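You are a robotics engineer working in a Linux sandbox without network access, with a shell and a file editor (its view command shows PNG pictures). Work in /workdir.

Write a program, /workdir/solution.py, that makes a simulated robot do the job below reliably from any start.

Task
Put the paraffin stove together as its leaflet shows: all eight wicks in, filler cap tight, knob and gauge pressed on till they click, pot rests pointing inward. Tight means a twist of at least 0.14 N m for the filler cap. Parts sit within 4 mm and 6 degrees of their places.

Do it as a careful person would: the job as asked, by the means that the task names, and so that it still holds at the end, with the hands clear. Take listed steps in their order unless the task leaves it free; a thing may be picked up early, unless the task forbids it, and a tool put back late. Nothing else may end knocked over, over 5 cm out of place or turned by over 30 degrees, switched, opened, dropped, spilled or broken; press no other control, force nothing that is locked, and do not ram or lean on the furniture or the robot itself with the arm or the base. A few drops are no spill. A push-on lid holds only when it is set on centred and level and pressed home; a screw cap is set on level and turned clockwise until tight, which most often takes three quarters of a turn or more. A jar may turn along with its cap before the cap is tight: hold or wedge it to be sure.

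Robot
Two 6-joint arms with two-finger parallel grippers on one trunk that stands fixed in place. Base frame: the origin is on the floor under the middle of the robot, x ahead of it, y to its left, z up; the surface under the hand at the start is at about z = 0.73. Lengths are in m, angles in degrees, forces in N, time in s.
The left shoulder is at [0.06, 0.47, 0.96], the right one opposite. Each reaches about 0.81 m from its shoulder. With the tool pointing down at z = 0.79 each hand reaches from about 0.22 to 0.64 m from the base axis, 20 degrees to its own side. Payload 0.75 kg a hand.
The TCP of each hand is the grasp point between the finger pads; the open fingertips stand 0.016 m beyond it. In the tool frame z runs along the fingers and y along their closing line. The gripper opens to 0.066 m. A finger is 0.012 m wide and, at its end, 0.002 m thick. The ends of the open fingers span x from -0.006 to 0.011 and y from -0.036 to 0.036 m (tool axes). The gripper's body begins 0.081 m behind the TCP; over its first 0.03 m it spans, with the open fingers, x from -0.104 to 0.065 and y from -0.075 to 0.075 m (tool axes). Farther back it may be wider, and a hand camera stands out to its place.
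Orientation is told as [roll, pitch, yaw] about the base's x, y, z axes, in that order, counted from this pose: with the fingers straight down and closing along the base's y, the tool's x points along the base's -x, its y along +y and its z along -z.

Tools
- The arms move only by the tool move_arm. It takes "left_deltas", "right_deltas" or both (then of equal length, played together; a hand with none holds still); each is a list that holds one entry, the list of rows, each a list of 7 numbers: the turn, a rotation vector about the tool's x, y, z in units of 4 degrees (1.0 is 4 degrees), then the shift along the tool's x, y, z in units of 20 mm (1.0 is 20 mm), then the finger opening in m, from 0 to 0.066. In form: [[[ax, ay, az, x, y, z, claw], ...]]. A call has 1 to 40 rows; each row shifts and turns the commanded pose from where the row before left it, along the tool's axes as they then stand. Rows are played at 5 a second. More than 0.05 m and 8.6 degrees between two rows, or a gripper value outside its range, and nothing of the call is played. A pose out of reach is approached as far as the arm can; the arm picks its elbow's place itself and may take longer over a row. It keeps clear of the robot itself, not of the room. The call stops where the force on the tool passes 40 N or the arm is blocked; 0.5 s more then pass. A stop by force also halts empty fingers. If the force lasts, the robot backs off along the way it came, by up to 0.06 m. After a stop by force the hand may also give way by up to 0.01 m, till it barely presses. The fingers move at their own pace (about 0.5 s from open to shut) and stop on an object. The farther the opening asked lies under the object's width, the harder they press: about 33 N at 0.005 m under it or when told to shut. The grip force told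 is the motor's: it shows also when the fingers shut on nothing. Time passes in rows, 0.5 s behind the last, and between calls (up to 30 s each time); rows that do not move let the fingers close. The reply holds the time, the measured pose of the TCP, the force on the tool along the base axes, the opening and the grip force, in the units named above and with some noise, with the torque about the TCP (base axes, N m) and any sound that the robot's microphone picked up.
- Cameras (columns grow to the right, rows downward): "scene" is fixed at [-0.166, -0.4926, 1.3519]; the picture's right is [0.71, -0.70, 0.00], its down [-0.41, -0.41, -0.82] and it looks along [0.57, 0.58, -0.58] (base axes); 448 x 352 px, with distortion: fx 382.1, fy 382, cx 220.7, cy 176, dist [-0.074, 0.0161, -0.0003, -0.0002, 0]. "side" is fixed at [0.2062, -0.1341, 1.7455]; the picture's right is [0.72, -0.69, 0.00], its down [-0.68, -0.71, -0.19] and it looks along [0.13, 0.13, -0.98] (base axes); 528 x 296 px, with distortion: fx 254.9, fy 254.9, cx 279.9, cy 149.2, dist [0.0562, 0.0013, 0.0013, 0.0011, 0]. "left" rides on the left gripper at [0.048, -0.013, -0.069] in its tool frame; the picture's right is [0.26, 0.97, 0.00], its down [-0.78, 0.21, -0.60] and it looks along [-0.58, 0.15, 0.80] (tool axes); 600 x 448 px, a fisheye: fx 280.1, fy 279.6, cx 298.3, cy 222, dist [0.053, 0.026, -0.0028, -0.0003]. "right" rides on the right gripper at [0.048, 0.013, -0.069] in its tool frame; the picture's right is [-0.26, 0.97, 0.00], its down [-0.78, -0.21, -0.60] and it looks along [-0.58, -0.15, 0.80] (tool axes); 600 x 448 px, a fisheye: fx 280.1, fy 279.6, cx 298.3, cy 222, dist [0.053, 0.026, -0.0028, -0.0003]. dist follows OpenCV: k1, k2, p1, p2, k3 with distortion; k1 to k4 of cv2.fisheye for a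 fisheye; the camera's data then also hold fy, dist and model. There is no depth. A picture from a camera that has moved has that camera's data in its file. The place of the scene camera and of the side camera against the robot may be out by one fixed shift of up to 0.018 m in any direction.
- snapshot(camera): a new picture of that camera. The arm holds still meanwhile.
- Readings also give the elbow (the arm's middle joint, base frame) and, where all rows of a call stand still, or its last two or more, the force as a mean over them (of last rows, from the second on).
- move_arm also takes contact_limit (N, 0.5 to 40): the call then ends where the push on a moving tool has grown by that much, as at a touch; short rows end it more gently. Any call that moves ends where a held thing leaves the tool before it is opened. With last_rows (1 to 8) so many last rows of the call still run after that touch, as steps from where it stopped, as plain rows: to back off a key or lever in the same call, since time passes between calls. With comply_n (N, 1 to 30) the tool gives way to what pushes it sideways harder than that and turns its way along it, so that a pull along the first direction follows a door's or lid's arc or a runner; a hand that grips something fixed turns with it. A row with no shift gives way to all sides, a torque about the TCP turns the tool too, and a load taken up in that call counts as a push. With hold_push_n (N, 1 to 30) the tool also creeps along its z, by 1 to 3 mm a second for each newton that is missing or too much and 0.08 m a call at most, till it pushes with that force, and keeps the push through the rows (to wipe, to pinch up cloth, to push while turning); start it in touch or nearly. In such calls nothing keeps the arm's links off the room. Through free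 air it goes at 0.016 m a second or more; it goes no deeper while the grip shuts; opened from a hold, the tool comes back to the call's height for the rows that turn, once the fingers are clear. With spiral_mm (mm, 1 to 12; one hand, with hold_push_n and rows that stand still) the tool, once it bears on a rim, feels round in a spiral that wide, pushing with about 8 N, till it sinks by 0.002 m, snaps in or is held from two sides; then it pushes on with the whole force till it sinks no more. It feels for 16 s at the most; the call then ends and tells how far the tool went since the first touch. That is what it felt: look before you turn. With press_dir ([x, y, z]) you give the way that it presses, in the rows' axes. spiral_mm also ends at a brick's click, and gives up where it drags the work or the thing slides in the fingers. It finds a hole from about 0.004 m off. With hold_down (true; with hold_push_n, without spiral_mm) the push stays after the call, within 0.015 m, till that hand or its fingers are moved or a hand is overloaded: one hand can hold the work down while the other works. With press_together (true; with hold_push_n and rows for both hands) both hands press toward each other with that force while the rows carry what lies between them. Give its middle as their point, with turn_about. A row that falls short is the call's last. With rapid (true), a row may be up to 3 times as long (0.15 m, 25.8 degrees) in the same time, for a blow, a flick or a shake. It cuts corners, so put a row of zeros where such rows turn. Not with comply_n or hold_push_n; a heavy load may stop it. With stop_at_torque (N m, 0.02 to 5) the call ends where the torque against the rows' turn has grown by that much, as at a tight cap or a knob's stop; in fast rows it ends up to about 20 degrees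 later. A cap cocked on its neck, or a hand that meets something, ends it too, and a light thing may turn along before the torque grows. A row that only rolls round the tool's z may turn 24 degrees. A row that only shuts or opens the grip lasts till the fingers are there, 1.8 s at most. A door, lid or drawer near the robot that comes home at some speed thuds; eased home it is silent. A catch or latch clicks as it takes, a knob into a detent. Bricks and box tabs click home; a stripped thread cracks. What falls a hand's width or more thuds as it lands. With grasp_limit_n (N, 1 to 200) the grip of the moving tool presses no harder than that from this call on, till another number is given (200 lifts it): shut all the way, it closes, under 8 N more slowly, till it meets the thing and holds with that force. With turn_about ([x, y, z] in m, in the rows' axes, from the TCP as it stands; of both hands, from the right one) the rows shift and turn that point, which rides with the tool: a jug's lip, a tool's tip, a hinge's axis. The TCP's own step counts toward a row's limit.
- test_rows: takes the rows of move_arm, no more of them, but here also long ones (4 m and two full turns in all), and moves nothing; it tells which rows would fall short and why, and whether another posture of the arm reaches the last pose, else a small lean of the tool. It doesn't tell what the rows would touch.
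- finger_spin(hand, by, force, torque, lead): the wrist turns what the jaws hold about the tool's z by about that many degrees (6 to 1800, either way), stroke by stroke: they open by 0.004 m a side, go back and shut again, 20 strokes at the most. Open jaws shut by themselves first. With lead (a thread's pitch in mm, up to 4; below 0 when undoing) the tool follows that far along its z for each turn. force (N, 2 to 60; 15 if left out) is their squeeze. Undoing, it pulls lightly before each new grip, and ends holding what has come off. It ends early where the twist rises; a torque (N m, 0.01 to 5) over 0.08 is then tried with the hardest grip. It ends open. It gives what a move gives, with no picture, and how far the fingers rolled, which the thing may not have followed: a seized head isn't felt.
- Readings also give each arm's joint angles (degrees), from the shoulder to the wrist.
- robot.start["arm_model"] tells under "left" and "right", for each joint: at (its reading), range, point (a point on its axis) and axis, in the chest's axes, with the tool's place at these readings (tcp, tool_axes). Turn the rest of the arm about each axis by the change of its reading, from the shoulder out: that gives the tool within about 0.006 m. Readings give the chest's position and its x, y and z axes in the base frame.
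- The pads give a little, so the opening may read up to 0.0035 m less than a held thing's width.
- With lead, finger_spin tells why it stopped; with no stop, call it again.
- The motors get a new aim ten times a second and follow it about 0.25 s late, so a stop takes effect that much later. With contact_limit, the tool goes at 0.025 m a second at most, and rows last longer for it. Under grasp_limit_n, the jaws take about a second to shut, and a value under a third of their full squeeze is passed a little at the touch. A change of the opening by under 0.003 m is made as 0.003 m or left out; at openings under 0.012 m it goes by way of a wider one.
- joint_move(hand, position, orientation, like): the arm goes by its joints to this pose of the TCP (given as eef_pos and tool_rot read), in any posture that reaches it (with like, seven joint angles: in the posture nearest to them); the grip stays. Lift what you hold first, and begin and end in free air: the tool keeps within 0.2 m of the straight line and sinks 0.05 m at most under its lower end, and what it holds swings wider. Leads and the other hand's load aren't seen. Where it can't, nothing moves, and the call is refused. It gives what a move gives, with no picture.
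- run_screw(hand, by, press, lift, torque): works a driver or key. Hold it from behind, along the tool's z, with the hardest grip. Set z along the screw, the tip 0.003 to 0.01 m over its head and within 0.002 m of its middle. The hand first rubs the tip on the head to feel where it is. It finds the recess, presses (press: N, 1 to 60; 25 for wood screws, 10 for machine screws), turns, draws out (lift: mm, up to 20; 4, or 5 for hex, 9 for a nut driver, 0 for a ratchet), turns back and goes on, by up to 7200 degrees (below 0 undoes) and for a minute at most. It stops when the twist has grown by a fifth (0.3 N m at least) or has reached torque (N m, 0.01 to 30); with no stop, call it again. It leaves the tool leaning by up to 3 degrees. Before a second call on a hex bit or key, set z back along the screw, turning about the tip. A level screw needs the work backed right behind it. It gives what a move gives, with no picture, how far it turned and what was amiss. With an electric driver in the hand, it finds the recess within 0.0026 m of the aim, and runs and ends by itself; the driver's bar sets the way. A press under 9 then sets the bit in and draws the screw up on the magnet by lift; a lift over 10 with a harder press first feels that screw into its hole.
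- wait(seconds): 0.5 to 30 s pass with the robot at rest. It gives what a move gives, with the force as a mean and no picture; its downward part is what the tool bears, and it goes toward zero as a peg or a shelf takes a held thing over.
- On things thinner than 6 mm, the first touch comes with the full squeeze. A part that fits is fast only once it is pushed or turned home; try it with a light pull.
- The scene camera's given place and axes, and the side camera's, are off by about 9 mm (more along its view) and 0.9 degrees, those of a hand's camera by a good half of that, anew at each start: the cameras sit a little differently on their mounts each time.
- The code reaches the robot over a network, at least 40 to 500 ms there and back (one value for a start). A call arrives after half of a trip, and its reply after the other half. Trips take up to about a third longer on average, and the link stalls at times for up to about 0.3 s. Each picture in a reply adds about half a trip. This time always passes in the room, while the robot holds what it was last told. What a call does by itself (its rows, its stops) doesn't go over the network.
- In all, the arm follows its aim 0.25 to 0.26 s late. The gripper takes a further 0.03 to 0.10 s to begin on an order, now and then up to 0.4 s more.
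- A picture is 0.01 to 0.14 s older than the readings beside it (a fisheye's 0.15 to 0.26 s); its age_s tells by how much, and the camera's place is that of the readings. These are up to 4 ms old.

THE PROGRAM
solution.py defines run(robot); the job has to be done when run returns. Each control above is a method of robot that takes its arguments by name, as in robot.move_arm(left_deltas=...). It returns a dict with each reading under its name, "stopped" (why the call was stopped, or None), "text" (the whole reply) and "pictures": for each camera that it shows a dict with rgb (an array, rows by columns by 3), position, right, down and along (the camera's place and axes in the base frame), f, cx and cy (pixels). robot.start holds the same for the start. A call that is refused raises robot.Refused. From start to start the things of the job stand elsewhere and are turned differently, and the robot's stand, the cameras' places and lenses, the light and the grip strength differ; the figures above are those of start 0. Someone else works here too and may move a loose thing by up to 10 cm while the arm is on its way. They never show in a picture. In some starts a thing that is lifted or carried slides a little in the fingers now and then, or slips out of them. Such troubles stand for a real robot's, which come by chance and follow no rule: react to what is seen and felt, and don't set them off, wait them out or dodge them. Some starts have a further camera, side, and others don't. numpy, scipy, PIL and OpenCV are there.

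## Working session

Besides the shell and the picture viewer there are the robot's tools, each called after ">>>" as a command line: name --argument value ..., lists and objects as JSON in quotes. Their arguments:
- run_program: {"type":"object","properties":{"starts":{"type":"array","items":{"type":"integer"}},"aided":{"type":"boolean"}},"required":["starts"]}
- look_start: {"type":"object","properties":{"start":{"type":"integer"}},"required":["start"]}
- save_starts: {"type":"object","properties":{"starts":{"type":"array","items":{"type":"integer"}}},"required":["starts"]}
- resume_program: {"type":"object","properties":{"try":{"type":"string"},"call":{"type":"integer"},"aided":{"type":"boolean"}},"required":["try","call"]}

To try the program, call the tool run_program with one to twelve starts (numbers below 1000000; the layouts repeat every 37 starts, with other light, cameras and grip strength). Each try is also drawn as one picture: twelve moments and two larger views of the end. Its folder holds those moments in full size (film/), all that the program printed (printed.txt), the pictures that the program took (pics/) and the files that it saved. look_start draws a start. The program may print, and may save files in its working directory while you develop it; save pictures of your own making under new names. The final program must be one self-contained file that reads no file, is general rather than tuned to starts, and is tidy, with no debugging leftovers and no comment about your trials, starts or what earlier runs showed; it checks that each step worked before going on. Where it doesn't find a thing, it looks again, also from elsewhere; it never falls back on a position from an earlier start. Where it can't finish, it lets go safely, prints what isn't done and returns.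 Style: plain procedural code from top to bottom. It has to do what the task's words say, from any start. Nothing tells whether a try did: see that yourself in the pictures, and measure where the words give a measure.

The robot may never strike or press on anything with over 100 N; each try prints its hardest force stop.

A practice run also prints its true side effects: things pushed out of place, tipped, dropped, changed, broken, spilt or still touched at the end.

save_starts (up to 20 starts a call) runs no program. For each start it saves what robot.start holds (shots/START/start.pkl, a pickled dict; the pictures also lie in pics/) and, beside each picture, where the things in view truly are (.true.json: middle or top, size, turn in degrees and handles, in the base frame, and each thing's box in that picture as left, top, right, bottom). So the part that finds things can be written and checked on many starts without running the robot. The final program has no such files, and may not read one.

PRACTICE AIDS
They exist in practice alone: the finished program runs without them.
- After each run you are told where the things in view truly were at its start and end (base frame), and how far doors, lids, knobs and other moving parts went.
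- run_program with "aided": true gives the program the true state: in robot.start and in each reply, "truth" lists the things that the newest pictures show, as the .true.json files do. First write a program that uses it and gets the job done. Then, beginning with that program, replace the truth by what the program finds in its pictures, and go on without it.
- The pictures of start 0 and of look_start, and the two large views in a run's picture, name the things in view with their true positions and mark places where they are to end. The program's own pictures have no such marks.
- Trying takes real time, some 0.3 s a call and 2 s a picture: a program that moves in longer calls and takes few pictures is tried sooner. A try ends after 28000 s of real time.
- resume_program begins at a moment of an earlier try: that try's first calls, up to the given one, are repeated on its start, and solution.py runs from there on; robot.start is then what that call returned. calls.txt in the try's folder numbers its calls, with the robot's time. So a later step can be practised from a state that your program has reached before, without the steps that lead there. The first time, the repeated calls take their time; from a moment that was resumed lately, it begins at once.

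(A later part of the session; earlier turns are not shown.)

```bash
cd /workdir && cat src/40_parts.py src/45_survey.py src/50_motion.py
```

```text
# ---------------------------------------------------------------- the parts
# A part's frame has the origin under its middle; a pot rest's is under its post, with x along its bar.
# Rings are the level circles that show as edges: radius, height, colour step and which half of them shows.

SHAPES = {
    "cap": Record(radius=0.0163, height=0.017, hollow=False, tint="black", side="dark",
                  rings=[(0.0163, 0.017, "dark", "far"), (0.0163, 0, "dark", "near")]),
    "gauge": Record(radius=0.013, height=0.022, hollow=False, tint="white", side="any",
                    rings=[(0.0086, 0.022, "dark", "all"), (0.013, 0.021, "light", "far")]),
    "knob": Record(radius=0.014, height=0.021, hollow=False, tint="red", side="red",
                   rings=[(0.014, 0.021, "red", "far"), (0.014, 0, "red", "near")]),
    "wick": Record(radius=0.004, height=0.062, hollow=False, tint="white", side="white",
                   rings=[(0.004, 0.062, "white", "far")]),
    "inner sleeve": Record(radius=0.0255, height=0.074, hollow=True, tint="steel", side="any",
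                           rings=[(0.0228, 0.073, "dark", "all"), (0.0253, 0, "dark", "near")]),
    "outer sleeve": Record(radius=0.0443, height=0.068, hollow=True, tint="soot", side="dark",
                           rings=[(0.0443, 0.0675, "dark", "far"), (0.0443, 0, "dark", "near")]),
    "heat shield": Record(radius=0.0605, height=0.088, hollow=True, tint="white", side="any",
                          rings=[(0.0605, 0.088, "light", "far"), (0.0582, 0.088, "dark", "near"), (0.0605, 0, "any", "near")]),
    "flame spreader": Record(radius=0.029, height=0.0115, hollow=False, tint="brass", side=None,
                             rings=[(0.029, 0.0115, "brass", "all")])}
WICK_HOLES = grid([-0.018, 0.018], [-0.054, -0.018, 0.018, 0.054], [0.006])
REST_HOLES = grid([0], [-0.063, -0.021, 0.021, 0.063], [0.014])


def seeing(views, point):
    return [view for view in views if apply(inverse(view.camera), point)[2] > 0
            and sample(view.free, pixels_of(view, point[None]))[0] > 0.5
            and length(view.camera[:3, 3] - point) < 1.9 * (view.camera[2, 3] - point[2])]


def colour_at(views, points):
    """The median colour of these points in the views that see them."""
    colours = [sample(view.colour, pixels)[sample(view.free, pixels) > 0.5]
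               for view in views for pixels in [pixels_of(view, points)]]
    colours = np.concatenate(colours + [np.zeros((0, 3))])
    return np.median(colours, axis=0) if len(colours) else np.full(3, 9.0)


def round_outline(kind):
    """A function that gives the edges of a round part as they show from a place in its frame."""
    shape = SHAPES[kind]

    def outline_from(eye, view):
        facing, half = heading(eye), np.degrees(np.arccos(min(1, shape.radius / length(eye[:2]))))
        spans = {"all": (0, 360), "far": (facing + half, facing + 360 - half), "near": (facing - half, facing + half)}
        edges = [arc([0, 0, height], radius, step, int((16 + 800 * radius) * np.ptp(spans[part]) / 360), *spans[part])
                 for radius, height, step, part in shape.rings]
        for out in [turn("z", facing + way * half)[:, 0] for way in (-1, 1) if shape.side and half > 20]:
            edges.append(line(shape.radius * out, shape.radius * out + [0, 0, shape.height], out, shape.side, int(250 * shape.height)))
        return np.concatenate(edges)

    return outline_from


def looks_like(kind, views, frame):
    shape = SHAPES[kind]
    radius, height = (shape.radius - 0.001, shape.height - 0.012) if shape.hollow else (0.82 * shape.radius, shape.height)
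    score = likeness(colour_at(views, apply(frame, arc([0, 0, height], radius, "any", 16)[:, :3])), shape.tint)
    if kind == "gauge":
        score = min(score, likeness(colour_at(views, apply(frame, [[0, 0, height]])), "orange"))
    return score


def spot_round(kind, views, middle, half):
    """The rough pose of a round part that stands on the table within half of a place, or None."""
    shape = SHAPES[kind]
    xs, ys = axes_round(middle, np.add(half, shape.radius + 0.005))
    found = []
    for match, place in peaks(ring_match(views, xs, ys, shape.radius, TABLE + shape.height), xs, ys, 6):
        colour = looks_like(kind, seeing(views, place + [0, 0, shape.height]), pose(place=place))
        if match > 0.3 and colour > 0.3:
            found.append((match * np.sqrt(colour), pose(place=place)))
    return max(found, key=lambda each: each[0])[1] if found else None


def spot_pattern(image, xs, ys, spots, gaps, radius, yaws):
    """How well and where a map is high at the spots of a pattern and low at its gaps."""
    found = []
    for yaw in yaws:
        axes = turn("z", yaw)
        match, place = peaks(filtered(image, stamp(spots @ axes.T, radius)) - filtered(image, stamp(gaps @ axes.T, radius)), xs, ys)[0]
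        found.append((match, pose(axes, place)))
    return max(found, key=lambda each: each[0])


def spot_wick_rack(views, middle, half):
    xs, ys = axes_round(middle, np.add(half, 0.07))
    white = mean_likeness(views, "white", xs, ys, TABLE + 0.066)
    gaps = np.concatenate([WICK_HOLES + shift for shift in grid([-0.012, 0.012], [-0.012, 0.012], [0])])
    return spot_pattern(white, xs, ys, WICK_HOLES, gaps, 0.004, range(-90, 90, 3))


def spot_rest_rack(views, middle, half):
    xs, ys = axes_round(middle, np.add(half, 0.09))
    black = mean_likeness(views, "black", xs, ys, TABLE + 0.16)
    bars = np.concatenate([REST_HOLES + [x, 0, 0] for x in np.arange(-0.022, 0.023, 0.004)])
    gaps = np.concatenate([bars + [0, y, 0] for y in (-0.016, 0.016)] + [REST_HOLES + [x, 0, 0] for x in (-0.037, 0.037)])
    return spot_pattern(black, xs, ys, bars, gaps, 0.005, range(0, 180, 3))


def box_outline(eye, low, high):
    """The edges of a dark box that show against what lies behind it."""
    edges, bounds = [], np.array([low, high])
    for along, a, b in ((0, 1, 2), (1, 2, 0), (2, 0, 1)):
        for i, j in ((0, 0), (0, 1), (1, 0), (1, 1)):
            if ((eye[a] - bounds[i, a]) * (i - 0.5) > 0) != ((eye[b] - bounds[j, b]) * (j - 0.5) > 0):
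                ends, out = bounds.copy(), np.zeros(3)
                ends[:, a], ends[:, b], out[[a, b]] = bounds[i, a], bounds[j, b], [i - 0.5, j - 0.5]
                edges.append(line(*ends, unit(out), "dark", 3 + int(250 * (high[along] - low[along]))))
    return np.concatenate(edges)


def through_box(points, eye, low, high):
    """Which points lie on a ray from the eye that passes through a box."""
    shares = (np.array([low, high])[:, None] - eye) / (points - eye + 1e-12)
    return shares.min(axis=0).max(axis=1) < shares.max(axis=0).min(axis=1)


def rest_outline(sunk):
    """A function that gives the edges of a pot rest whose post is hidden up to a height."""
    def outline_from(eye, view):
        post = np.array([[-0.0043, -0.0043, sunk], [0.0043, 0.0043, 0.14]])
        bar = np.array([[-0.005, -0.005, 0.138], [0.05, 0.005, 0.148]])
        edges = [box_outline(eye, *post), box_outline(eye, *bar)]
        outline = np.concatenate([part[~through_box(part[:, :3] + 3e-4 * part[:, 6:9], eye, *other)]
                                  for part, other in zip(edges, (bar, post))])
        return outline[(outline[:, 2] > sunk) | (sunk == 0)]

    return outline_from


# ---------------------------------------------------------------- looking round

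SURVEY = [(0.52, 0.30, 12), (0.42, 0.30, 0), (0.29, 0.28, 0), (0.29, 0.04, 0), (0.39, 0.05, 8), (0.46, 0.08, 20)]
WORKSPACE = ([0.47, 0.0], [0.26, 0.42])


def survey_poses(hand):
    return [pose(leaning(0, lean), [x, -SIDE[hand] * y, 1.02]) for x, y, lean in SURVEY]


def viewing_pose(hand, point, distance, roll, swing, lean):
    """A reachable pose, well above the table, with a point in the free part of the picture; or None."""
    bearing = heading(point - SHOULDER[hand])
    for share, farther, more in grid([1, 0.6, 0.2], [0, 0.04, 0.09, 0.14], range(0, 60 - lean, 3)):
        axes = turn("z", bearing + share * swing) @ turn("y", -lean - more) @ turn("z", -share * swing) @ DOWN @ turn("z", roll)
        tool = pose(axes, point - axes @ ((distance + farther) * np.array([-0.2, 0, 0.98]) + arms[hand].mount[:3, 3]))
        joints = joints_for(hand, tool)
        if joints is not None and joints[2] > 32 and tool[2, 3] > 0.95 and tool[0, 3] < 0.56:
            return tool
    return None


def glance(hand, tool):
    """Takes a picture from a pose high above everything."""
    follow(hand, [joints_for(hand, tool)], grip=OPEN)
    return snap(hand)


def learn_camera(hand):
    """Finds a camera's place on its hand, and its rough colours, from the fingers against the wall."""
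    arm = arms[hand]
    for lean in (50, 60, 40):
        views = [glance(hand, pose(leaning(0, lean), [0.42, -SIDE[hand] * 0.25, 1.08]))]
        set_grip(hand, 0.04)
        views.append(snap(hand))
        arm.grey = 0.6 * np.median(views[0].rgb[views[0].free > 0], axis=0)
        if fit_fingers(hand, [refresh(view) for view in views]):
            return
    raise Trouble("the %s camera does not make out its fingers" % hand)


def calibrate():
    """Looks over the table and round the tank with each hand, and fits the arms to what was seen. Returns the views."""
    views, sights = [], []
    follow("right", [joints_for("right", home("right"))])
    for hand in HANDS:
        learn_camera(hand)
        views += [glance(hand, tool) for tool in survey_poses(hand)]
        sights += sight_tank([view for view in views if view.hand == hand], [0.52, 0.05], 0.24)
        if not sights:
            raise Trouble("the tank is not in sight")
        middle = at_height(np.median([(view.camera @ view.sight.pose)[:3, 3] for view in sights], axis=0), TABLE + 0.1)
        tools = [viewing_pose(hand, middle, 0.24, *way) for way in ((-120, 0, 6), (-50, 60, 20), (0, 0, 30), (50, -60, 20), (120, 0, 6))]
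        close = [glance(hand, tool) for tool in tools if tool is not None]
        views, sights = views + close, sights + sight_tank(close, middle, 0.08)
        follow(hand, [joints_for(hand, home(hand))])
    adjust_arms(sights)
    for hand in HANDS:
        arms[hand].grey = plate_grey([refresh(view) for view in sights if view.hand == hand])
    sights = [view for view in views if measure_tank(refresh(view), world.tank, [1, 1, 1, 0.003, 0.003, 0.003])]
    misses = adjust_arms(sights)
    LOG("calibration", misses.round(1), *[(arm.offset, arm.shift * 1000) for arm in arms.values()])  #dev
    if min(sum(view.hand == hand and miss < 5 for view, miss in zip(sights, misses)) for hand in HANDS) < 5:
        raise Trouble("the views of the tank disagree")
    return [refresh(view) for view in views]


def new_part(kind, frame, hole):
    world.parts.append(Record(kind=kind, pose=frame, hole=hole, held=False, fitted=False))


def find_parts(views):
    """Notes where each part and the two racks stand."""
    world.parts = []
    for kind in SHAPES:
        if kind != "wick":
            frame = spot_round(kind, views, *WORKSPACE)
            if frame is None:
                raise Trouble("the %s is not in sight" % kind)
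            new_part(kind, frame, None)
    (wicks, wick_rack), (rests, rest_rack) = spot_wick_rack(views, *WORKSPACE), spot_rest_rack(views, *WORKSPACE)
    if min(wicks, rests) < 0.2:
        raise Trouble("a rack is not in sight")
    ways = [rest_rack @ pose(turn("z", yaw)) @ pose(place=(-0.031, 0, 0)) for yaw in (0, 180)]
    rest_rack = max(ways, key=lambda rack: sum(
        likeness(colour_at(views, apply(rack, hole + [[0.003, 0, 0.06], [0.004, 0, 0.08]])), "soot") for hole in REST_HOLES))
    for hole in WICK_HOLES:
        frame = wick_rack @ pose(place=hole)
        new_part("wick", frame, Record(pose=frame, depth=0.02, rise=0.062, on_tank=False))
    for hole in REST_HOLES:
        frame = rest_rack @ pose(place=hole)
        new_part("pot rest", frame @ pose(turn("y", 3.3)), Record(pose=frame, depth=0.03, rise=0.032, on_tank=False))
    world.racks = [solid(wick_rack, 0, 0.026, 0, (0.036, 0.072)), solid(rest_rack, 0, 0.014, 0, (0.05, 0.082), (0.027, 0, 0)),
                   solid(rest_rack, 0, 0.044, 0, (0.009, 0.072))]
    skin = np.concatenate([apply(part.pose, corners_of(part.kind)) for part in world.parts])
    world.low, world.high = skin[:, :2].min(axis=0), skin[:, :2].max(axis=0)
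    world.back = max(world.high[0] + 0.025, world.tank[0, 3] + 0.16)


# ---------------------------------------------------------------- keeping clear
# A solid is an upright block with rounded corners, or a ring; a hand and its load are sets of spheres.

FINGER_SECTIONS = np.array([[-81, -26, 26, 8, 30], [-48, -24, 28, 6, 26], [-25, -16, 17, 4, 20], [0, -7, 11.7, 1.5, 9],
                            [15.8, -1.6, 8.9, 0, 2.7]])
FINGER_POINTS = np.array([[x, out, z] for z in (15.8, 12, 8, 4, 0, -5, -10, -15, -20, -26, -33, -40, -48, -57, -66)
                          for section in [[np.interp(z, FINGER_SECTIONS[:, 0], column) for column in FINGER_SECTIONS.T[1:]]]
                          for x in np.linspace(*section[:2], 4) for out in section[2:]])
BODY = np.array([[0, y, -98, 26] for y in (-52, -26, 0, 26, 52)] + [[-45, 0, -112, 32], [-76, -8, -112, 30], [-76, 8, -112, 30]]
                + [[44, 0, -100, 22]] + [[0, 0, z, 42] for z in (-140, -170, -200)]) / 1000


def solid(frame, low, high, radius=0.0, half=(0, 0), middle=(0, 0, 0), wall=1.0):
    x, y, z = apply(frame, middle)
    return [x, y, np.radians(heading(frame[:, 0])), *half, radius, wall, z + low, z + high]


def tank_solids(tank):
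    return ([solid(tank, 0, DECK, 0.045, (0.057, 0.057)), solid(tank, 0, PLATE, 0.0646),
             solid(tank, 0, RIM, 0.0646, wall=0.004), solid(tank, 0, 0.1, 0.0405), solid(tank, -0.02, 0, 0.0115, middle=NECK)]
            + [solid(tank, -0.04, 0, 0, (0.0085, 0.0085), socket) for socket in SOCKETS]
            + [solid(tank, -0.02, 0, 0.004, middle=spindle) for spindle in (KNOB_SPINDLE, GAUGE_SPINDLE)])


def part_solids(kind, frame):
    if kind == "pot rest":
        return ([solid(frame, -0.023, 0.023, 0, (0.0055, 0.0045), (0, 0, z)) for z in (0.023, 0.069, 0.115)]
                + [solid(frame, -0.006, 0.006, 0, (0.0275, 0.005), (0.0225, 0, 0.143))])
    shape = SHAPES[kind]
    if kind == "flame spreader":
        return [solid(frame, 0, shape.height, shape.radius), solid(frame, 0, 0.026, 0.0065)]
    return [solid(frame, 0, shape.height, shape.radius, wall=0.0025 if shape.hollow else 1.0)]


def solids(*left_out, tank=None):
    """All that is known to stand on the table, but for these parts."""
    rows = [solid(pose(place=(world.back + 0.5, 0, TABLE)), 0, 0.3, 0, (0.5, 2))] + world.racks
    rows += tank_solids(world.tank if tank is None else tank)
    for part in world.parts:
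        if not part.held and not any(part is other for other in left_out):
            rows += part_solids(part.kind, part.pose)
    return np.array(rows)


def gaps(spheres, rows):
    """How far each sphere is from each solid."""
    x, y, yaw, half_x, half_y, radius, wall, low, high = np.asarray(rows).T
    local = (spheres[..., :1] - x + 1j * (spheres[..., 1:2] - y)) * np.exp(-1j * yaw)
    across, along = np.abs(local.real) - half_x, np.abs(local.imag) - half_y
    flat = np.hypot(np.maximum(across, 0), np.maximum(along, 0)) + np.minimum(np.maximum(across, along), 0) - radius
    flat, up = np.maximum(flat, -flat - wall), np.maximum(low - spheres[..., 2:3], spheres[..., 2:3] - high)
    return np.hypot(np.maximum(flat, 0), np.maximum(up, 0)) + np.minimum(np.maximum(flat, up), 0) - spheres[..., 3:]


def with_radius(points, radius=0.0):
    return np.c_[points, np.full(len(points), radius)]


def corners_of(kind):
    """Points on a part's skin, in its own frame."""
    if kind == "pot rest":
        return np.concatenate([grid([-0.005, 0.005], [-0.005, 0.005], np.linspace(0, 0.148, 12)),
                               grid(np.linspace(0.01, 0.05, 4), [-0.005, 0.005], [0.138, 0.148])])
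    shape = SHAPES[kind]
    return np.concatenate([arc([0, 0, z], shape.radius, "any", int(6 + 400 * shape.radius))[:, :3]
                           for z in np.linspace(0, shape.height, 2 + int(shape.height / 0.025))])


def hand_spheres(hand, tool, opening, elbow=None):
    fingers = np.concatenate([on_finger(FINGER_POINTS, opening, side) for side in (-1, 1)])
    spheres = np.concatenate([with_radius(fingers), BODY, [[0.05, 0.013 * SIDE[hand], -0.078, 0.024]]])
    spheres[:, :3] = apply(tool, spheres[:, :3])
    if elbow is not None:
        spheres = np.concatenate([spheres, with_radius(np.linspace(spheres[-2, :3], elbow, 7), 0.042)])
    return spheres


def clearance(hand, joints, opening, rows, loaded=False):
    """The least gap between an arm at these joint angles, with or without its load, and the solids or the table."""
    arm = arms[hand]
    tool, points, _ = linkage(hand, joints + arm.offset)
    tool = shifted(tool, *arm.shift)
    spheres = hand_spheres(hand, tool, opening, points[2])
    if loaded and arm.load:
        spheres = np.concatenate([spheres, with_radius(apply(tool @ arm.held, corners_of(arm.load.kind)))])
    lowest = (spheres[:, 2] - spheres[:, 3]).min()
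    rows = rows[rows[:, 8] > lowest - 0.04]
    return min(gaps(spheres, rows).min(initial=0.04), lowest - TABLE)


# ---------------------------------------------------------------- moving

def between(start, end, share):
    change = Rotation.from_matrix(start[:3, :3].T @ end[:3, :3]).as_rotvec()
    return pose(start[:3, :3] @ Rotation.from_rotvec(change * share).as_matrix(), start[:3, 3] + share * (end[:3, 3] - start[:3, 3]))


def backed(tool, distance):
    return tool @ pose(place=(0, 0, -distance))


def straight_path(hand, corners):
    """Joint angles along straight lines from where the tool is through these poses."""
    path, start = [], tool_now(hand)
    for end in corners:
        count = 1 + int(length(end[:3, 3] - start[:3, 3]) / 0.02)
        path += [joints_for(hand, between(start, end, k / count)) for k in range(1, count + 1)]
        start = end
    if any(joints is None for joints in path):
        raise Trouble("the %s arm does not reach along its way" % hand)
    return path


def slide(hand, *corners, step=0.012, **options):
    return follow(hand, straight_path(hand, corners), step, **options)


def detour(hand, joints, rise, back):
    """Joint angles with the tool higher and nearer to the robot, drawn in toward the shoulder as far as need be."""
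    tool = shifted(true_tool(hand, joints), x=-back, z=rise)
    inward = unit((SHOULDER[hand] - backed(tool, 0.2)[:3, 3]) * [1, 1, 0])
    for distance in np.arange(0, 0.2, 0.015):
        found = joints_for(hand, shifted(tool, *inward * distance))
        if found is not None and found[2] > min(joints[2], 30) - 2 and abs(found[5] - joints[5]) < 90:
            return found
    return joints


def route(hand, goal, opening):
    """The way to these joint angles with the least detour that keeps clear of everything."""
    start, rows = arms[hand].joints, solids()
    at_ends = [clearance(hand, joints, opening, rows, True) for joints in (start, goal)]
    ends = np.array([true_tool(hand, joints)[:3, 3] for joints in (start, goal)])
    best = (-1.0, None)
    for level, back in sorted(grid([0, 0.03, 0.06, 0.1, 0.15, 0.2], [0, 0.07, 0.14, 0.22]).tolist(), key=sum):
        heights = np.minimum(ends[:, 2].max() - ends[:, 2], 0.08) * (level > 0) + np.minimum(level, 1.12 - ends[:, 2])
        corners = [detour(hand, joints, max(rise, 0), min(back, max(end[0] - 0.2, 0)))
                   for joints, rise, end in zip((start, goal), heights, ends)] + [goal]
        spare = 1.0
        for joints in in_rows(hand, start, corners, 0.015):
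            away = length(true_tool(hand, joints)[:3, 3] - ends)
            wanted = min(0.025, *(np.minimum(at_ends, 0.01) - 0.002 + 0.2 * away))
            spare = min(spare, clearance(hand, joints, opening, rows, True) - wanted)
            if spare < best[0]:
                break
        if spare >= 0:
            return corners
        best = max(best, (spare, corners), key=lambda each: each[0])
    if best[0] < -0.012:
        raise Trouble("there is no clear way for the %s arm" % hand)
    return best[1]


def home(hand):
    return pose(DOWN, [0.24, -SIDE[hand] * 0.40, 1.08])


def go_home(hand):
    if length(tool_now(hand)[:3, 3] - home(hand)[:3, 3]) > 0.05:
        follow(hand, route(hand, joints_for(hand, home(hand)), arms[hand].width))


def travel(hand, tool, grip=None, last=0.0):
    """Takes the other arm out of the way and moves the tool to a pose; the last stretch is straight down."""
    go_home(HANDS[hand == "left"])
    goal, above = joints_for(hand, tool), joints_for(hand, shifted(tool, z=last))
    if goal is None:
        raise Trouble("the %s arm does not reach its goal" % hand)
    opening = max(arms[hand].width, grip or 0)
    follow(hand, route(hand, goal if above is None else above, opening) + [goal], 0.03 if arms[hand].load else 0.035, grip)


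def settle(hand, tool, points, tolerance, tries=6):
    """Moves straight to a pose until these points of the tool's frame are right, seen from above."""
    for attempt in range(tries):
        misses = apply(tool_now(hand), points) - apply(tool, points)
        LOG("   settle", attempt, misses[0] * 1000)  #dev
        if length(misses * [1, 1, 0.5]).max() < tolerance * (1 + 0.15 * attempt):
            return
        slide(hand, tool, step=0.008)
```

```bash
cd /workdir && cat src/60_plan.py src/70_carry.py src/80_tank.py src/90_job.py; cat dev/env.py dev/t1.py dev/t2.py dev/cal.py dev/lay.py dev/collect.py
```

```text
# ---------------------------------------------------------------- choosing how to hold a part
# A station is a place where a part can stand: its pose there, how deep it sits in its hole, and how high it must rise.

PINCH = np.array([0.0036, 0, 0.012])
GRASPS = {"cap": (0.009, 0.0326), "gauge": (0.011, 0.026), "knob": (0.011, 0.028), "wick": (0.052, 0.008),
          "inner sleeve": (0.058, 0.051), "outer sleeve": (0.058, 0.0025), "heat shield": (0.076, 0.0025),
          "flame spreader": (0.0195, 0.013)}


def hold_at(point, bearing, lean, width, cost=0.0):
    """A way to hold something: the tool's pose in that thing's frame."""
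    axes = leaning(bearing, lean)
    return Record(tool=pose(axes, point - axes @ PINCH), point=np.array(point), width=width,
                  opening=min(width + 0.012, OPEN), cost=cost + (abs(lean) / 25) ** 1.5 - min(lean, 0) / 20)


def holds(kind):
    if kind == "pot rest":
        return ([hold_at([0.002, 0, 0.134], bearing, lean, 0.01) for bearing in (0, 180) for lean in range(-30, 61, 10)]
                + [hold_at([0, 0, 0.113], bearing, lean, 0.009) for bearing in (90, -90) for lean in (45, 52, 60, 68)])
    height, width = GRASPS[kind]
    walls = [side * (SHAPES[kind].radius - width / 2) for side in (-1, 1)] if width < 0.005 else [0]
    return [hold_at([0, wall, height], 0, lean, width) for wall in walls for lean in range(-20, 51, 10)]


def strain(joints):
    """What it costs to work with the arm stretched or a joint near its stop; infinite where it can't."""
    if joints is None or joints[2] < 24:
        return np.inf
    near_stop = np.maximum(10 - np.minimum(joints - JOINT_LOW, JOINT_HIGH - joints), 0).sum()
    return (max(45 - joints[2], 0) / 12) ** 2 + near_stop / 8 + (joints[5] / 130) ** 4 + (max(35 - joints[4], 0) / 10) ** 2


def best_stance(hand, kind, hold, station, rows):
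    """The cheapest turn of a part at a station for a hold: its cost and the part's pose."""
    options = []
    for spin in [0] if kind == "pot rest" else range(0, 360, 15):
        frame = station.pose @ pose(turn("z", spin))
        tool = frame @ hold.tool
        joints = joints_for(hand, tool)
        if strain(joints) < np.inf:
            path = [joints] + [joints_for(hand, other) for other in
                               (backed(tool, 0.018), backed(tool, 0.045), shifted(tool, z=station.rise + 0.015))]
            if max(map(strain, path)) < np.inf and np.ptp([joints[5] for joints in path]) < 90:
                options.append((max(strain(path[0]), 0.6 * strain(path[3])), frame, path))
    best = (np.inf, None)
    rows = rows[length(rows[:, :2] - station.pose[:2, 3]) < 0.3 + rows[:, 3]]
    own = np.concatenate([rows, part_solids(kind, station.pose)])
    for cost, frame, path in sorted(options, key=lambda each: each[0]):
        if cost >= best[0] - 0.1:
            break
        for joints, others in zip(path, (own, own, own, rows)):
            gap = clearance(hand, joints, hold.opening, others)
            cost += np.inf if gap < 0.0015 else 0.3 * max(0.004 - gap, 0) / 0.001
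            if cost >= best[0]:
                break
        else:
            best = cost, frame
    return best


def plan_hop(part, start, end, hands=HANDS):
    """The cheapest hand and hold to take a part from one station to another."""
    rows, best = solids(part), Record(cost=np.inf)
    for hold in sorted(holds(part.kind), key=lambda hold: hold.cost):
        for hand in hands:
            if hold.cost < best.cost:
                first, frame = best_stance(hand, part.kind, hold, start, rows)
                if hold.cost + first < best.cost:
                    cost = hold.cost + first + best_stance(hand, part.kind, hold, end, rows)[0]
                    if cost < best.cost:
                        best = Record(cost=cost, hand=hand, hold=hold, start=start, end=end)
    return best


# ---------------------------------------------------------------- measuring parts and the tank

def outline_for(part, sunk=0.0):
    if part.kind == "pot rest":
        return rest_outline(sunk)

    def outline_from(eye, view):
        outline = round_outline(part.kind)(eye, view)
        return outline[outline[:, 2] >= sunk]

    return outline_from


def body_of(part, view):
    frame = view.tool @ arms[view.hand].held if part.held else part.pose
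    corners = corners_of(part.kind)
    ends = corners[(corners[:, 2] < 0.001) | (corners[:, 2] > corners[:, 2].max() - 0.011)]
    if part.kind == "pot rest":
        return [apply(frame, ends[ends[:, 0] < 0.006]), apply(frame, ends[ends[:, 2] > 0.1])]
    return [apply(frame, ends)]


def move_tank(frame):
    """Notes a new pose of the tank, and with it of all that sits on it."""
    change = frame @ inverse(world.tank)
    for part in world.parts:
        if part.hole and part.hole.on_tank and not part.held:
            part.pose = change @ part.pose
    for seat in world.seats:
        seat.pose = change @ seat.pose
    world.tank = frame


def check_tank(view, spread=(0.01, 0.01, 1.5, 0.003, 0.003, 0.0003)):
    """Refines the tank's pose from a view; tells whether it was seen about where it should be."""
    hiding = [part for part in world.parts if (part.held and arms[view.hand].load is part)
              or (not part.held and part.hole and part.hole.on_tank)]
    view = without(view, [body for part in hiding for body in body_of(part, view)])
    fit = fit_outline([view], tank_outline, world.tank, spread)
    LOG("   tank %.2f/%d" % (fit.share, fit.count), to_vector(inverse(world.tank) @ fit.pose)[2:] * [1, 1e3, 1e3, 1e3])  #dev
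    SHOW(view, fit.pose, tank_outline, "tank")  #dev
    if fit.share < 0.5 or fit.count < 25:
        return False
    move_tank(pose(turn("z", heading(fit.pose[:, 0])), at_height(fit.pose[:, 3], TABLE)))
    return True


def check_part(part, view):
    """Refines a standing part's pose from a view; tells whether it was seen about where it should be."""
    sunk = part.hole.depth + 0.003 if part.hole else 0.0
    tilt = 1.5 if part.kind in ("wick", "pot rest") else 0.01
    spread = [tilt, tilt, 3 if part.kind == "pot rest" else 0.01, 0.003, 0.003, 0.0004]
    outline_from = outline_for(part, sunk)
    steps = np.arange(-0.008, 0.0081, 0.001)
    start = best_of([view], outline_from, [shifted(part.pose, x, y) for x, y in grid(steps, steps)])
    fit = fit_outline([view], outline_from, part.pose, spread, (4, 3, 2, 1.5), start, (0, 0, sunk))
    LOG("   %s %.2f/%d" % (part.kind, fit.share, fit.count), to_vector(inverse(part.pose) @ fit.pose) * [1, 1, 1, 1e3, 1e3, 1e3])  #dev
    SHOW(view, fit.pose, outline_from, "part")  #dev
    if fit.share < 0.45 or fit.count < 10:
        return False
    part.pose = fit.pose
    return True


def check_load(hand, view):
    """Refines how the load sits in the fingers from a view."""
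    arm = arms[hand]
    part, guess = arm.load, view.tool @ arm.held
    spread = [3, 3, 2 if part.kind == "pot rest" else 0.01, 0.001, 0.001, 0.001]
    fit = fit_outline([view], outline_for(part), guess, spread, (8, 6, 4, 3, 2, 1.5), pivot=apply(inverse(arm.held), PINCH))
    LOG("   load %.2f/%d" % (fit.share, fit.count), to_vector(inverse(guess) @ fit.pose) * [1, 1, 1, 1e3, 1e3, 1e3])  #dev
    SHOW(view, fit.pose, outline_for(part), "load")  #dev
    if fit.share < 0.45 or fit.count < 10:
        return False
    arm.held = inverse(view.tool) @ fit.pose
    return True


# ---------------------------------------------------------------- picking up and setting down

def station_of(part):
    return Record(pose=part.pose, depth=part.hole.depth, rise=part.hole.rise) if part.hole else Record(pose=part.pose, depth=0, rise=0.01)


def spun_like(kind, frame, other):
    """A round part's pose turned about its own axis to face like another pose."""
    return frame if kind == "pot rest" else frame @ pose(turn("z", heading((inverse(frame) @ other)[:, 0])))


def pick(part, hand, hold):
    arm = arms[hand]
    stance = best_stance(hand, part.kind, hold, station_of(part), solids(part))[1]
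    travel(hand, backed(stance @ hold.tool, 0.045), hold.opening)
    if not check_part(part, snap(hand)):
        raise Trouble("the %s is not where it was" % part.kind)
    part.pose = spun_like(part.kind, part.pose, stance)
    tool = part.pose @ hold.tool
    slide(hand, backed(tool, 0.035), backed(tool, 0.02), step=0.008)
    settle(hand, backed(tool, 0.02), [PINCH], 0.002)
    slide(hand, tool, step=0.008, free=False)
    LOG("   at grasp", to_vector(inverse(tool) @ tool_now(hand)) * [1, 1, 1, 1e3, 1e3, 1e3])  #dev
    held = inverse(tool_now(hand)) @ part.pose
    reply = set_grip(hand, 0)
    LOG("   width %.4f force %.1f" % (arm.width, reply[hand + "_grip_force"]))  #dev
    part.held, arm.load = True, part
    arm.held = shifted(held, y=-apply(held, hold.point)[1])
    slide(hand, shifted(tool_now(hand), z=station_of(part).rise + 0.015), step=0.01)
    LOG("   lifted, width %.4f" % arm.width)  #dev
    check_load(hand, snap(hand))  #dev


def lower(hand, tool, step=0.004):
    """Moves slowly down to a pose and tells by how much the tool stays above it."""
    reply = slide(hand, tool, step=step, free=False)
    LOG("   lowered", (tool_now(hand) - tool)[:3, 3] * 1000, arms[hand].force, "w %.4f" % arms[hand].width, SOUND(reply))  #dev
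    return tool_now(hand)[2, 3] - tool[2, 3]


def offer(hand, hold, station):
    """Brings the load right over a station's mouth; returns the tool's pose for the load at its seat."""
    arm = arms[hand]
    part = arm.load
    hold = Record(**{**vars(hold), "tool": inverse(arm.held)})
    stance = best_stance(hand, part.kind, hold, station, solids())[1]
    if stance is None:
        raise Trouble("the %s can't be set down as it is held" % part.kind)
    tool = stance @ hold.tool
    travel(hand, shifted(tool, z=station.rise + 0.015), last=0.015)
    if station.rise > station.depth + 0.02:
        slide(hand, shifted(tool, z=station.rise + 0.005))
    view = snap(hand)
    check_load(hand, view)
    if station.on_tank:
        check_tank(view)
    tool = spun_like(part.kind, station.pose, stance) @ inverse(arm.held)
    slide(hand, shifted(tool, z=station.rise + 0.01), shifted(tool, z=station.depth + 0.004), step=0.006)
    settle(hand, shifted(tool, z=station.depth + 0.004), [arm.held[:3, 3]], 0.0007 if station.depth else 0.003)
    return tool


def let_go(hand, hold, station):
    arm = arms[hand]
    part = arm.load
    set_grip(hand, hold.opening)
    part.pose = spun_like(part.kind, station.pose, tool_now(hand) @ arm.held)
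    part.hole, part.held, arm.load = station if station.depth else None, False, None
    slide(hand, backed(tool_now(hand), 0.045), step=0.01)


def put(hand, hold, station):
    part = arms[hand].load
    tool = offer(hand, hold, station)
    if station.depth > 0.012:
        lower(hand, shifted(tool, z=station.depth - 0.007))
    lower(hand, shifted(tool, z=-0.002))
    let_go(hand, hold, station)
    check_part(part, snap(hand))


def carry(part, station):
    hop = plan_hop(part, station_of(part), station)
    if hop.cost == np.inf:
        raise Trouble("no hand can take the %s to its place" % part.kind)
    LOG("carry", part.kind, hop.hand, "cost %.1f" % hop.cost, hop.hold.point, "lean %.0f" % np.degrees(np.arcsin(hop.hold.tool[0, 2])))  #dev
    pick(part, hop.hand, hop.hold)
    put(hop.hand, hop.hold, station)


# ---------------------------------------------------------------- bringing the tank within reach of both hands

def tank_gaps(centres, spheres):
    """How far these spheres would be from the tank's side with its middle at each of these places."""
    body = [solid(pose(world.tank[:3, :3]), -1, 2, 0.045, (0.057, 0.057))]
    return gaps(spheres - np.pad(centres[..., None, :], [(0, 0)] * centres.ndim + [(0, 2)]), body)[..., 0]


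def awkwardness(centres):
    """What it costs in reach to work with the tank's middle at these places."""
    left, right = (length(centres - SHOULDER[hand][:2]) for hand in HANDS)
    neck = np.minimum(*(length(centres + world.tank[:2, :3] @ NECK - SHOULDER[hand][:2]) for hand in HANDS))
    beyond = np.maximum([left - 0.54, right - 0.58], 0)
    return (0.3 * beyond + np.array([[16], [8]]) * beyond ** 2).sum(axis=0) + 10 * np.maximum(neck - 0.565, 0)


def along(corners):
    """Places along paths that are given by their corners."""
    shares = np.linspace(0, 1, 9)[1:, None]
    return np.concatenate([corners[:, k, None] + shares * (corners[:, k + 1, None] - corners[:, k, None]) for k in (0, 1)], axis=1)


def loose_parts():
    return [part for part in world.parts if part.hole is None]


def footprints(parts):
    return np.array([[*part.pose[:3, 3], SHAPES[part.kind].radius] for part in parts]).reshape(-1, 4)


def plan_haul():
    """The corners of the best way for the tank: perhaps a leg to the side, then one toward the robot."""
    start, yaw = world.tank[:2, 3], heading(world.tank[:, 0])
    side, near = (np.array([turn("z", bearing + wrap(yaw - bearing, 90) + off)[:2, 0] for off in offs])
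                  for bearing, offs in ((90, (-20, 0, 20)), (180, range(-24, 25, 4))))
    firsts = np.concatenate([[[0, 0]]] + [side * distance for distance in (-0.1, -0.06, 0.04, 0.07, 0.1, 0.13)])
    seconds = np.concatenate([[[0, 0]]] + [near * distance for distance in np.arange(0.03, 0.26, 0.01)])
    legs = np.array([[[0, 0], first, second] for first in firsts for second in seconds])
    corners = start + np.cumsum(legs, axis=1)
    costs = awkwardness(corners[:, 2]) + (0.05 * length(legs) + [0, 0.05, 0.01] * (length(legs) > 0)).sum(axis=1)
    costs[(corners[:, 2, 0] < min(world.low[0] + 0.09, start[0])) | (corners[:, :, 1].max(axis=1) > world.high[1] - 0.1)] = np.inf
    border = np.concatenate([np.linspace(a, b, 9) for a, b in (([-1, -1], [-1, 1]), ([-1, 1], [1, 1]), ([1, 1], [1, -1]), ([1, -1], [-1, -1]))])
    fixed = with_radius(np.concatenate([apply(pose(turn("z", np.degrees(rack[2])), [*rack[:2], TABLE]), with_radius(border * rack[3:5]))
                                        for rack in world.racks[:2]]))
    wanted = np.minimum(tank_gaps(start, fixed) - 0.003, 0.014)
    best = (costs[0], corners[0])
    for batch in np.array_split(np.argsort(costs), 40):
        if costs[batch[0]] < best[0]:
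            places = along(corners[batch])
            total = costs[batch] + 0.015 * (tank_gaps(places, footprints(loose_parts())).min(axis=1) < 0.015).sum(axis=1)
            total[(tank_gaps(places, fixed) < wanted).any(axis=(1, 2))] = np.inf
            best = min(best, (total.min(), corners[batch[total.argmin()]]), key=lambda each: each[0])
    return best[1]


def free_spots(part, tank_places):
    """Stations on the table for a round part, clear of all else, with how much room each has."""
    radius = SHAPES[part.kind].radius
    spots = with_radius(grid(np.arange(world.low[0] + radius, world.back - radius - 0.05, 0.01),
                             np.arange(world.low[1] + radius, world.high[1] - radius, 0.01), [TABLE + 0.01]), radius)
    rows = solids(part)
    rows[:, 6:8] = 1.0, TABLE
    room = np.minimum(gaps(spots, rows).min(axis=1), tank_gaps(tank_places, spots).min(axis=0))
    return spots[room > 0.018, :2], room[room > 0.018]


def park(part, tank_places):
    """Sets a part aside, out of the tank's way."""
    spots, room = free_spots(part, tank_places)
    reach = np.minimum(length(spots - SHOULDER["left"][:2]), length(spots - SHOULDER["right"][:2]) + 0.06)
    costs = 3 * np.maximum(reach - 0.5, 0) + 0.3 * length(spots - part.pose[:2, 3]) + 5 * np.maximum(0.04 - room, 0)
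    for spot in spots[np.argsort(costs)[:60:3]]:
        station = Record(pose=pose(place=(*spot, TABLE)), depth=0, rise=0.01, on_tank=False)
        if plan_hop(part, station_of(part), station).cost < np.inf:
            return carry(part, station)
    raise Trouble("there is no room to set the %s aside" % part.kind)


def plan_pull(shift):
    """The hand and the hold on one of the tank's sockets to slide it by a shift."""
    best = Record(cost=np.inf)
    for socket in SOCKETS:
        ahead = unit(world.tank[:2, :3] @ socket) @ unit(shift)
        for hand, bearing, lean in [(hand, bearing, lean) for hand in HANDS for bearing in (0, 180) for lean in range(0, 66, 8)]:
            hold = hold_at(socket - [0, 0, 0.011], heading(socket) + bearing, lean, 0.017, 3.0 * (ahead < 0))
            cost = hold.cost if abs(ahead) > 0.8 else np.inf
            for share, back in ((0, 0), (0, 0.045), (0.5, 0), (1, 0), (1, 0.045)):
                if cost < best.cost:
                    tank = shifted(world.tank, *share * shift)
                    joints = joints_for(hand, backed(tank @ hold.tool, back))
                    cost += strain(joints) / 3
                    if cost < best.cost and clearance(hand, joints, hold.opening, solids(tank=tank)) < 0.002:
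                        cost = np.inf
            if cost < best.cost:
                best = Record(cost=cost, hand=hand, hold=hold)
    if best.cost == np.inf:
        raise Trouble("no hand can get hold of the tank")
    return best.hand, best.hold


def pull_tank(goal):
    hand, hold = plan_pull(goal - world.tank[:2, 3])
    LOG("pull", hand, world.tank[:2, 3], goal, hold.point, "lean %.0f" % np.degrees(np.arccos(-hold.tool[2, 2])))  #dev
    travel(hand, backed(world.tank @ hold.tool, 0.045), hold.opening)
    if not check_tank(snap(hand)):
        raise Trouble("the tank is not where it was")
    tool = world.tank @ hold.tool
    slide(hand, backed(tool, 0.035), backed(tool, 0.02), step=0.008)
    settle(hand, backed(tool, 0.02), [PINCH], 0.002)
    slide(hand, tool, step=0.008, free=False)
    set_grip(hand, 0)
    LOG("   width %.4f" % arms[hand].width)  #dev
    held = inverse(tool_now(hand)) @ world.tank
    end = shifted(tool, *goal - world.tank[:2, 3])
    reply = slide(hand, end, step=0.008, free=False)
    LOG("   pulled", to_vector(inverse(end) @ tool_now(hand))[:3], (tool_now(hand) - end)[:3, 3] * 1000, arms[hand].force, arms[hand].width, reply["stopped"])  #dev
    slide(hand, tool_now(hand), free=False)
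    tank = tool_now(hand) @ held
    move_tank(pose(turn("z", heading(tank[:, 0])), at_height(tank[:, 3], TABLE)))
    set_grip(hand, hold.opening)
    slide(hand, backed(tool_now(hand), 0.045), step=0.01)
    if not check_tank(snap(hand), (0.01, 0.01, 5, 0.006, 0.006, 0.0003)):
        raise Trouble("the tank is not where it was slid to")


def bring_tank():
    corners = plan_haul()
    LOG("haul", corners.ravel())  #dev
    places = along(corners[None])[0]
    for part in loose_parts():
        if tank_gaps(places, footprints([part])).min() < 0.015:
            park(part, places)
    for start, goal in zip(corners, corners[1:]):
        if length(goal - start) > 0:
            pull_tank(goal)


# ---------------------------------------------------------------- the job

def lay_out_seats():
    """The stations on the tank, in the leaflet's order."""
    def seat(kind, place, height, mouth, clear, yaw=0.0):
        frame = world.tank @ pose(turn("z", yaw), at_height(place, height))
        return Record(kind=kind, pose=frame, depth=mouth - height, rise=clear - height, on_tank=True)

    middle = (0, 0)
    world.seats = ([seat("cap", NECK, 0.062, NECK[2], NECK[2]), seat("gauge", GAUGE_SPINDLE, 0.06, 0.068, 0.068),
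                    seat("knob", KNOB_SPINDLE, 0.06, 0.068, 0.068)]
                   + [seat("wick", tube, 0.06, tube[2], 0.12) for tube in TUBES]
                   + [seat("inner sleeve", middle, PLATE, 0.1, 0.12), seat("outer sleeve", middle, PLATE, 0.1, 0.167),
                      seat("heat shield", middle, PLATE, RIM, 0.167), seat("flame spreader", middle, 0.157, 0.1663, 0.181)]
                   + [seat("pot rest", socket, 0.06, socket[2], socket[2], heading(-socket)) for socket in SOCKETS])
import glob,pickle,sys,time
sys.path.insert(0,'/workdir/dev')
def LOG(*a): pass
def SHOW(*a,**k): pass
def SOUND(r): return ""
for _f in sorted(glob.glob('/workdir/src/*.py')): exec(compile(open(_f).read(),_f,'exec'))
from mont import mont
np.set_printoptions(precision=2,suppress=True,linewidth=200)
def load(s):
    set_up_arms(Record(start=pickle.load(open(f'/workdir/shots/{s}/start.pkl','rb'))))
    tr,L=pickle.load(open(sorted(glob.glob(f'/workdir/runs/*_start{s}/survey.pkl'))[-1],'rb'))
    return tr,[refresh(v) for v in L]
def draw(view,frame,outline_from,scale=2,crop=None,col=(0,0,255),im=None):
    if im is None: im=cv2.resize(np.ascontiguousarray(view.rgb[...,::-1]),None,fx=scale,fy=scale,interpolation=cv2.INTER_CUBIC)
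    U=pixels_of(view,apply(frame,outline_from(apply(inverse(frame),view.camera[:3,3]),view)[:,:3])); F=sample(view.free,U)>0.5
    for u,f in zip(U,F): cv2.circle(im,tuple(((u+0.5)*scale-0.5).round().astype(int).tolist()),1,col if f else (120,120,120),-1)
    if crop:
        c=((U.min(0)+U.max(0))/2*scale).astype(int); x0=np.clip(c[0]-crop//2,0,im.shape[1]-crop); y0=np.clip(c[1]-crop//2,0,im.shape[0]-crop); im=im[y0:y0+crop,x0:x0+crop].copy()
    return im
exec(open('/workdir/dev/cal.py').read())
for s in map(int,sys.argv[1:]):
    tr,L=calibrated(s); find_parts([v for v in L if v.tag!='fing']); lay_out_seats()
    pickle.dump((dict(arms),{k:v for k,v in vars(world).items() if k!='robot'}),open(f'/tmp/world{s}.pkl','wb'))
exec(open('/workdir/dev/env.py').read())
def carry(part,station):
    t0=time.time(); hop=plan_hop(part,station_of(part),station)
    if hop.cost<np.inf: print('  %s:%s%.1f/%d(%.1fs)'%(part.kind[:5],hop.hand[0],hop.cost,np.degrees(np.arccos(-hop.hold.tool[2,2])),time.time()-t0),end='')
    else: print('  %s:NONE(%.1fs)'%(part.kind[:5],time.time()-t0),end='')
    part.pose=station.pose.copy(); part.hole=station if station.depth else None
def pull_tank(goal):
    try: hand,hold=plan_pull(goal-world.tank[:2,3]); print('  pull',hand,np.degrees(np.arccos(-hold.tool[2,2])).round(),end='')
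    except Trouble as e: print(e,end='')
    move_tank(shifted(world.tank,*goal-world.tank[:2,3]))
for s in map(int,sys.argv[1:]):
    a,w=pickle.load(open(f'/tmp/world{s}.pkl','rb')); arms.update(a); vars(world).update(w)
    t0=time.time(); c=plan_haul(); print(s,c.ravel(),'%.1fs'%(time.time()-t0),end='')
    try: bring_tank()
    except Trouble as e: print(e)
    print()
    for seat in world.seats[:15]:
        part=[p for p in world.parts if p.kind==seat.kind and not (p.hole and p.hole.on_tank)][0]; carry(part,seat)
    print()
exec(open('/workdir/dev/env.py').read())
def calib(s,verbose=False):
    tr,L=load(s); S=[]
    for h in HANDS:
        V=[v for v in L if v.hand==h]; fv=[v for v in V if v.tag=='fing']
        arms[h].grey=np.median(fv[0].rgb[fv[0].free>0],axis=0)*0.6
        for v in fv: refresh(v)
        fit_fingers(h,fv)
        for v in V: refresh(v)
        S+=sight_tank(V[2:],[0.52,0.05],0.22)
    m=adjust_arms(S)
    for h in HANDS: arms[h].grey=plate_grey([v for v in S if v.hand==h])
    for v in L: refresh(v)
    S=[v for v in L if v.tag!='fing' and measure_tank(v,world.tank,[1,1,1,.003,.003,.003])]
    m=adjust_arms(S)
    for v in L: refresh(v)
    return tr,L,S,m
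import os
def calibrated(s,redo=False):
    f=f'/tmp/cal{s}.pkl'
    if redo or not os.path.exists(f):
        tr,L,S,m=calib(s); pickle.dump((dict(arms),world.tank,m),open(f,'wb')); return tr,L
    tr,L=load(s); a,world.tank,m=pickle.load(open(f,'rb')); arms.update(a)
    return tr,[refresh(v) for v in L]
def topdown(V,z,xs,ys):
    spots=grid(xs,ys,[z]).reshape(len(xs),len(ys),3); C=[]
    for v in V:
        U=pixels_of(v,spots); d=unit(spots-v.camera[:3,3]); w=sample(v.free,U)*(apply(inverse(v.camera),spots)[...,2]>0.02)*d[...,2]**2/length(spots-v.camera[:3,3])**0.2
        C.append((w,sample(np.clip(v.rgb/arms[v.hand].grey*135,0,255).astype(np.uint8),U)))
    b=np.argmax([c[0] for c in C],0); im=np.take_along_axis(np.array([c[1] for c in C]),b[None,...,None],0)[0]
    return im[::-1,::-1,::-1].copy()
def zoom(v,p,half=0.03,size=200,up=True):
    """perspective re-render centred on world point p, upright"""
    e=v.camera[:3,3]; z=unit(np.asarray(p)-e); x=unit(np.cross(z,[0,0,1.])); y=np.cross(z,x); a=np.linspace(-half,half,size)
    P=np.asarray(p)+a[None,:,None]*x+a[:,None,None]*y; U=pixels_of(v,P).astype(np.float32)
    return cv2.remap(np.clip(v.rgb/arms[v.hand].grey*135,0,255).astype(np.uint8),U[...,0],U[...,1],cv2.INTER_CUBIC)[...,::-1].copy()
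def seeing(V,p): 
    return [v for v in V if sample(v.free,pixels_of(v,np.array([p])))[0]>0.5 and apply(inverse(v.camera),p)[2]>0]
def tilt(v,p): return np.degrees(np.arccos(unit(v.camera[:3,3]-p)[2]))
def plane_mean(items,origin,ux,uy,hx,hy,res=0.0005):
    a=np.arange(-hx,hx,res); b=np.arange(-hy,hy,res); P=np.asarray(origin)+a[None,:,None]*np.asarray(ux)+b[::-1,None,None]*np.asarray(uy); S=0;W=1e-6
    for v,fr in items:
        Q=apply(fr,P); U=pixels_of(v,Q); w=(sample(v.free,U)*(apply(inverse(v.camera),Q)[...,2]>0))[...,None]
        S=S+w*sample((v.rgb/arms[v.hand].grey*135).astype(np.float32) if not hasattr(v,'wb') else v.wb,U); W=W+w
    im=np.clip(S/W,0,255).astype(np.uint8)[...,::-1].copy()
    for k in np.arange(-0.2,0.2,0.01):
        x=int(round((k+hx)/res)); y=int(round((hy-k)/res)); big=abs(round(k*100))%5==0
        cv2.line(im,(x,0),(x,12 if big else 5),(0,0,255)); cv2.line(im,(0,y),(12 if big else 5,y),(0,0,255))
    return im
import json,numpy as np,glob
LAY={}
for s in range(37):
    best=[]
    for f in glob.glob(f'/workdir/shots/{s}/pics/*.true.json'):
        t=json.load(open(f))['things']
        if len(t)>len(best): best=t
    g=lambda n:[t for t in best if t['name']==n]
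    R=g('pot rest'); a=np.radians(R[0]['yaw']+180); b=np.array([np.cos(a),np.sin(a)]); P=[np.array(r['centre'][:2])-0.0225*b for r in R]; P.append(2*P[2]-P[1])
    LAY[s]=dict(tank=np.array(g('stove tank')[0]['centre'][:2]),yaw=g('stove tank')[0]['yaw'],rests=np.array(P),bar=np.degrees(a),wicks=np.array([w['centre'][:2] for w in g('stove wick')]),
      **{k:np.array(g(n)[0]['centre'][:2]) for k,n in (('inner','inner sleeve'),('outer','outer sleeve'),('shield','heat shield'),('spreader','flame spreader'))})
if __name__=='__main__':
  L=np.array([.06,.47]); Rr=np.array([.06,-.47]); n=lambda p,s:np.linalg.norm(p-s,axis=-1)
  for s,l in LAY.items():
    p=l['rests'][3]; b=np.array([np.cos(np.radians(l['bar'])),np.sin(np.radians(l['bar']))]); c=np.array([b[1],-b[0]])
    print(s,'tank',l['tank'],'%4d'%l['yaw'],'rest4',p.round(2),'bar %3d'%l['bar'],'dR %.2f..%.2f dL %.2f'%(n(l['rests'][0],Rr),n(p,Rr),n(p,L)),'S60 %.2f F60 %.2f'%(n(p+0.04*b-0.173*b,Rr),n(p-0.173*c,Rr)),'| wick dR %.2f dL %.2f'%(n(l['wicks'],Rr).max(),n(l['wicks'],L).max()),'| shield %.2f'%n(l['shield'],L),'others %.2f'%max(n(l[k],L) for k in ('inner','outer','spreader')))
import sys,pickle,glob
for _f in sorted(glob.glob('/workdir/src/[123]*.py')): exec(compile(open(_f).read(),_f,'exec'))
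def home(h): return pose(DOWN,[0.24,-SIDE[h]*0.40,1.08])
def view_pose(h,c,dist,roll,side,lean0):
    az=heading(c-SHOULDER[h])
    for lean in range(lean0,60,3):
        R=turn('z',az+side)@turn('y',-lean)@turn('z',-side)@DOWN@turn('z',roll)
        cam=c-dist*R@[-0.2,0,0.98]; T=pose(R,cam-R@arms[h].mount[:3,3]); q=joints_for(h,T)
        if q is not None and q[2]>32 and T[2,3]>0.95 and T[0,3]<0.56: return q
def run(robot):
    set_up_arms(robot); log=[]
    def shot(h,tag):
        r=robot.snapshot(camera=h); v=as_view(h,r['pictures'][h]); v.tag=tag; v.truth=r['truth']; v.pic={k:x for k,x in r['pictures'][h].items() if k!='rgb'}
        del v.colour,v.shades,v.free; log.append(v)
    T=[t for t in robot.start['truth'] if t['name']=='stove tank'][0]; c=np.array(T['centre'])*[1,1,0]+[0,0,0.83]
    follow('right',[joints_for('right',home('right'))])
    for h in HANDS:
        s=-SIDE[h]
        follow(h,[joints_for(h,pose(leaning(0,50),[0.42,s*0.25,1.08]))]); shot(h,'fing')
        set_grip(h,0.04); shot(h,'fing'); set_grip(h,OPEN)
        for x,y,lean in ((0.52,0.30,12),(0.42,0.30,0),(0.29,0.28,0),(0.29,0.04,0),(0.39,0.05,8),(0.46,0.08,20)):
            q=joints_for(h,pose(leaning(0,lean),[x,s*y,1.02]))
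            if q is None: print('no',h,x,y); continue
            follow(h,[q]); shot(h,'survey')
        for roll,side,lean in ((-120,0,6),(-50,60,20),(0,0,30),(50,-60,20),(120,0,6)):
            q=next((q for q in (view_pose(h,c,d,roll,side*k,lean) for k in (1,0.6,0.2) for d in (0.24,0.28,0.33,0.38)) if q is not None),None)
            if q is None: print('no view',h,roll); continue
            follow(h,[q]); shot(h,'tank')
        follow(h,[joints_for(h,home(h))])
    pickle.dump((robot.start['truth'],log),open('survey.pkl','wb'))
```

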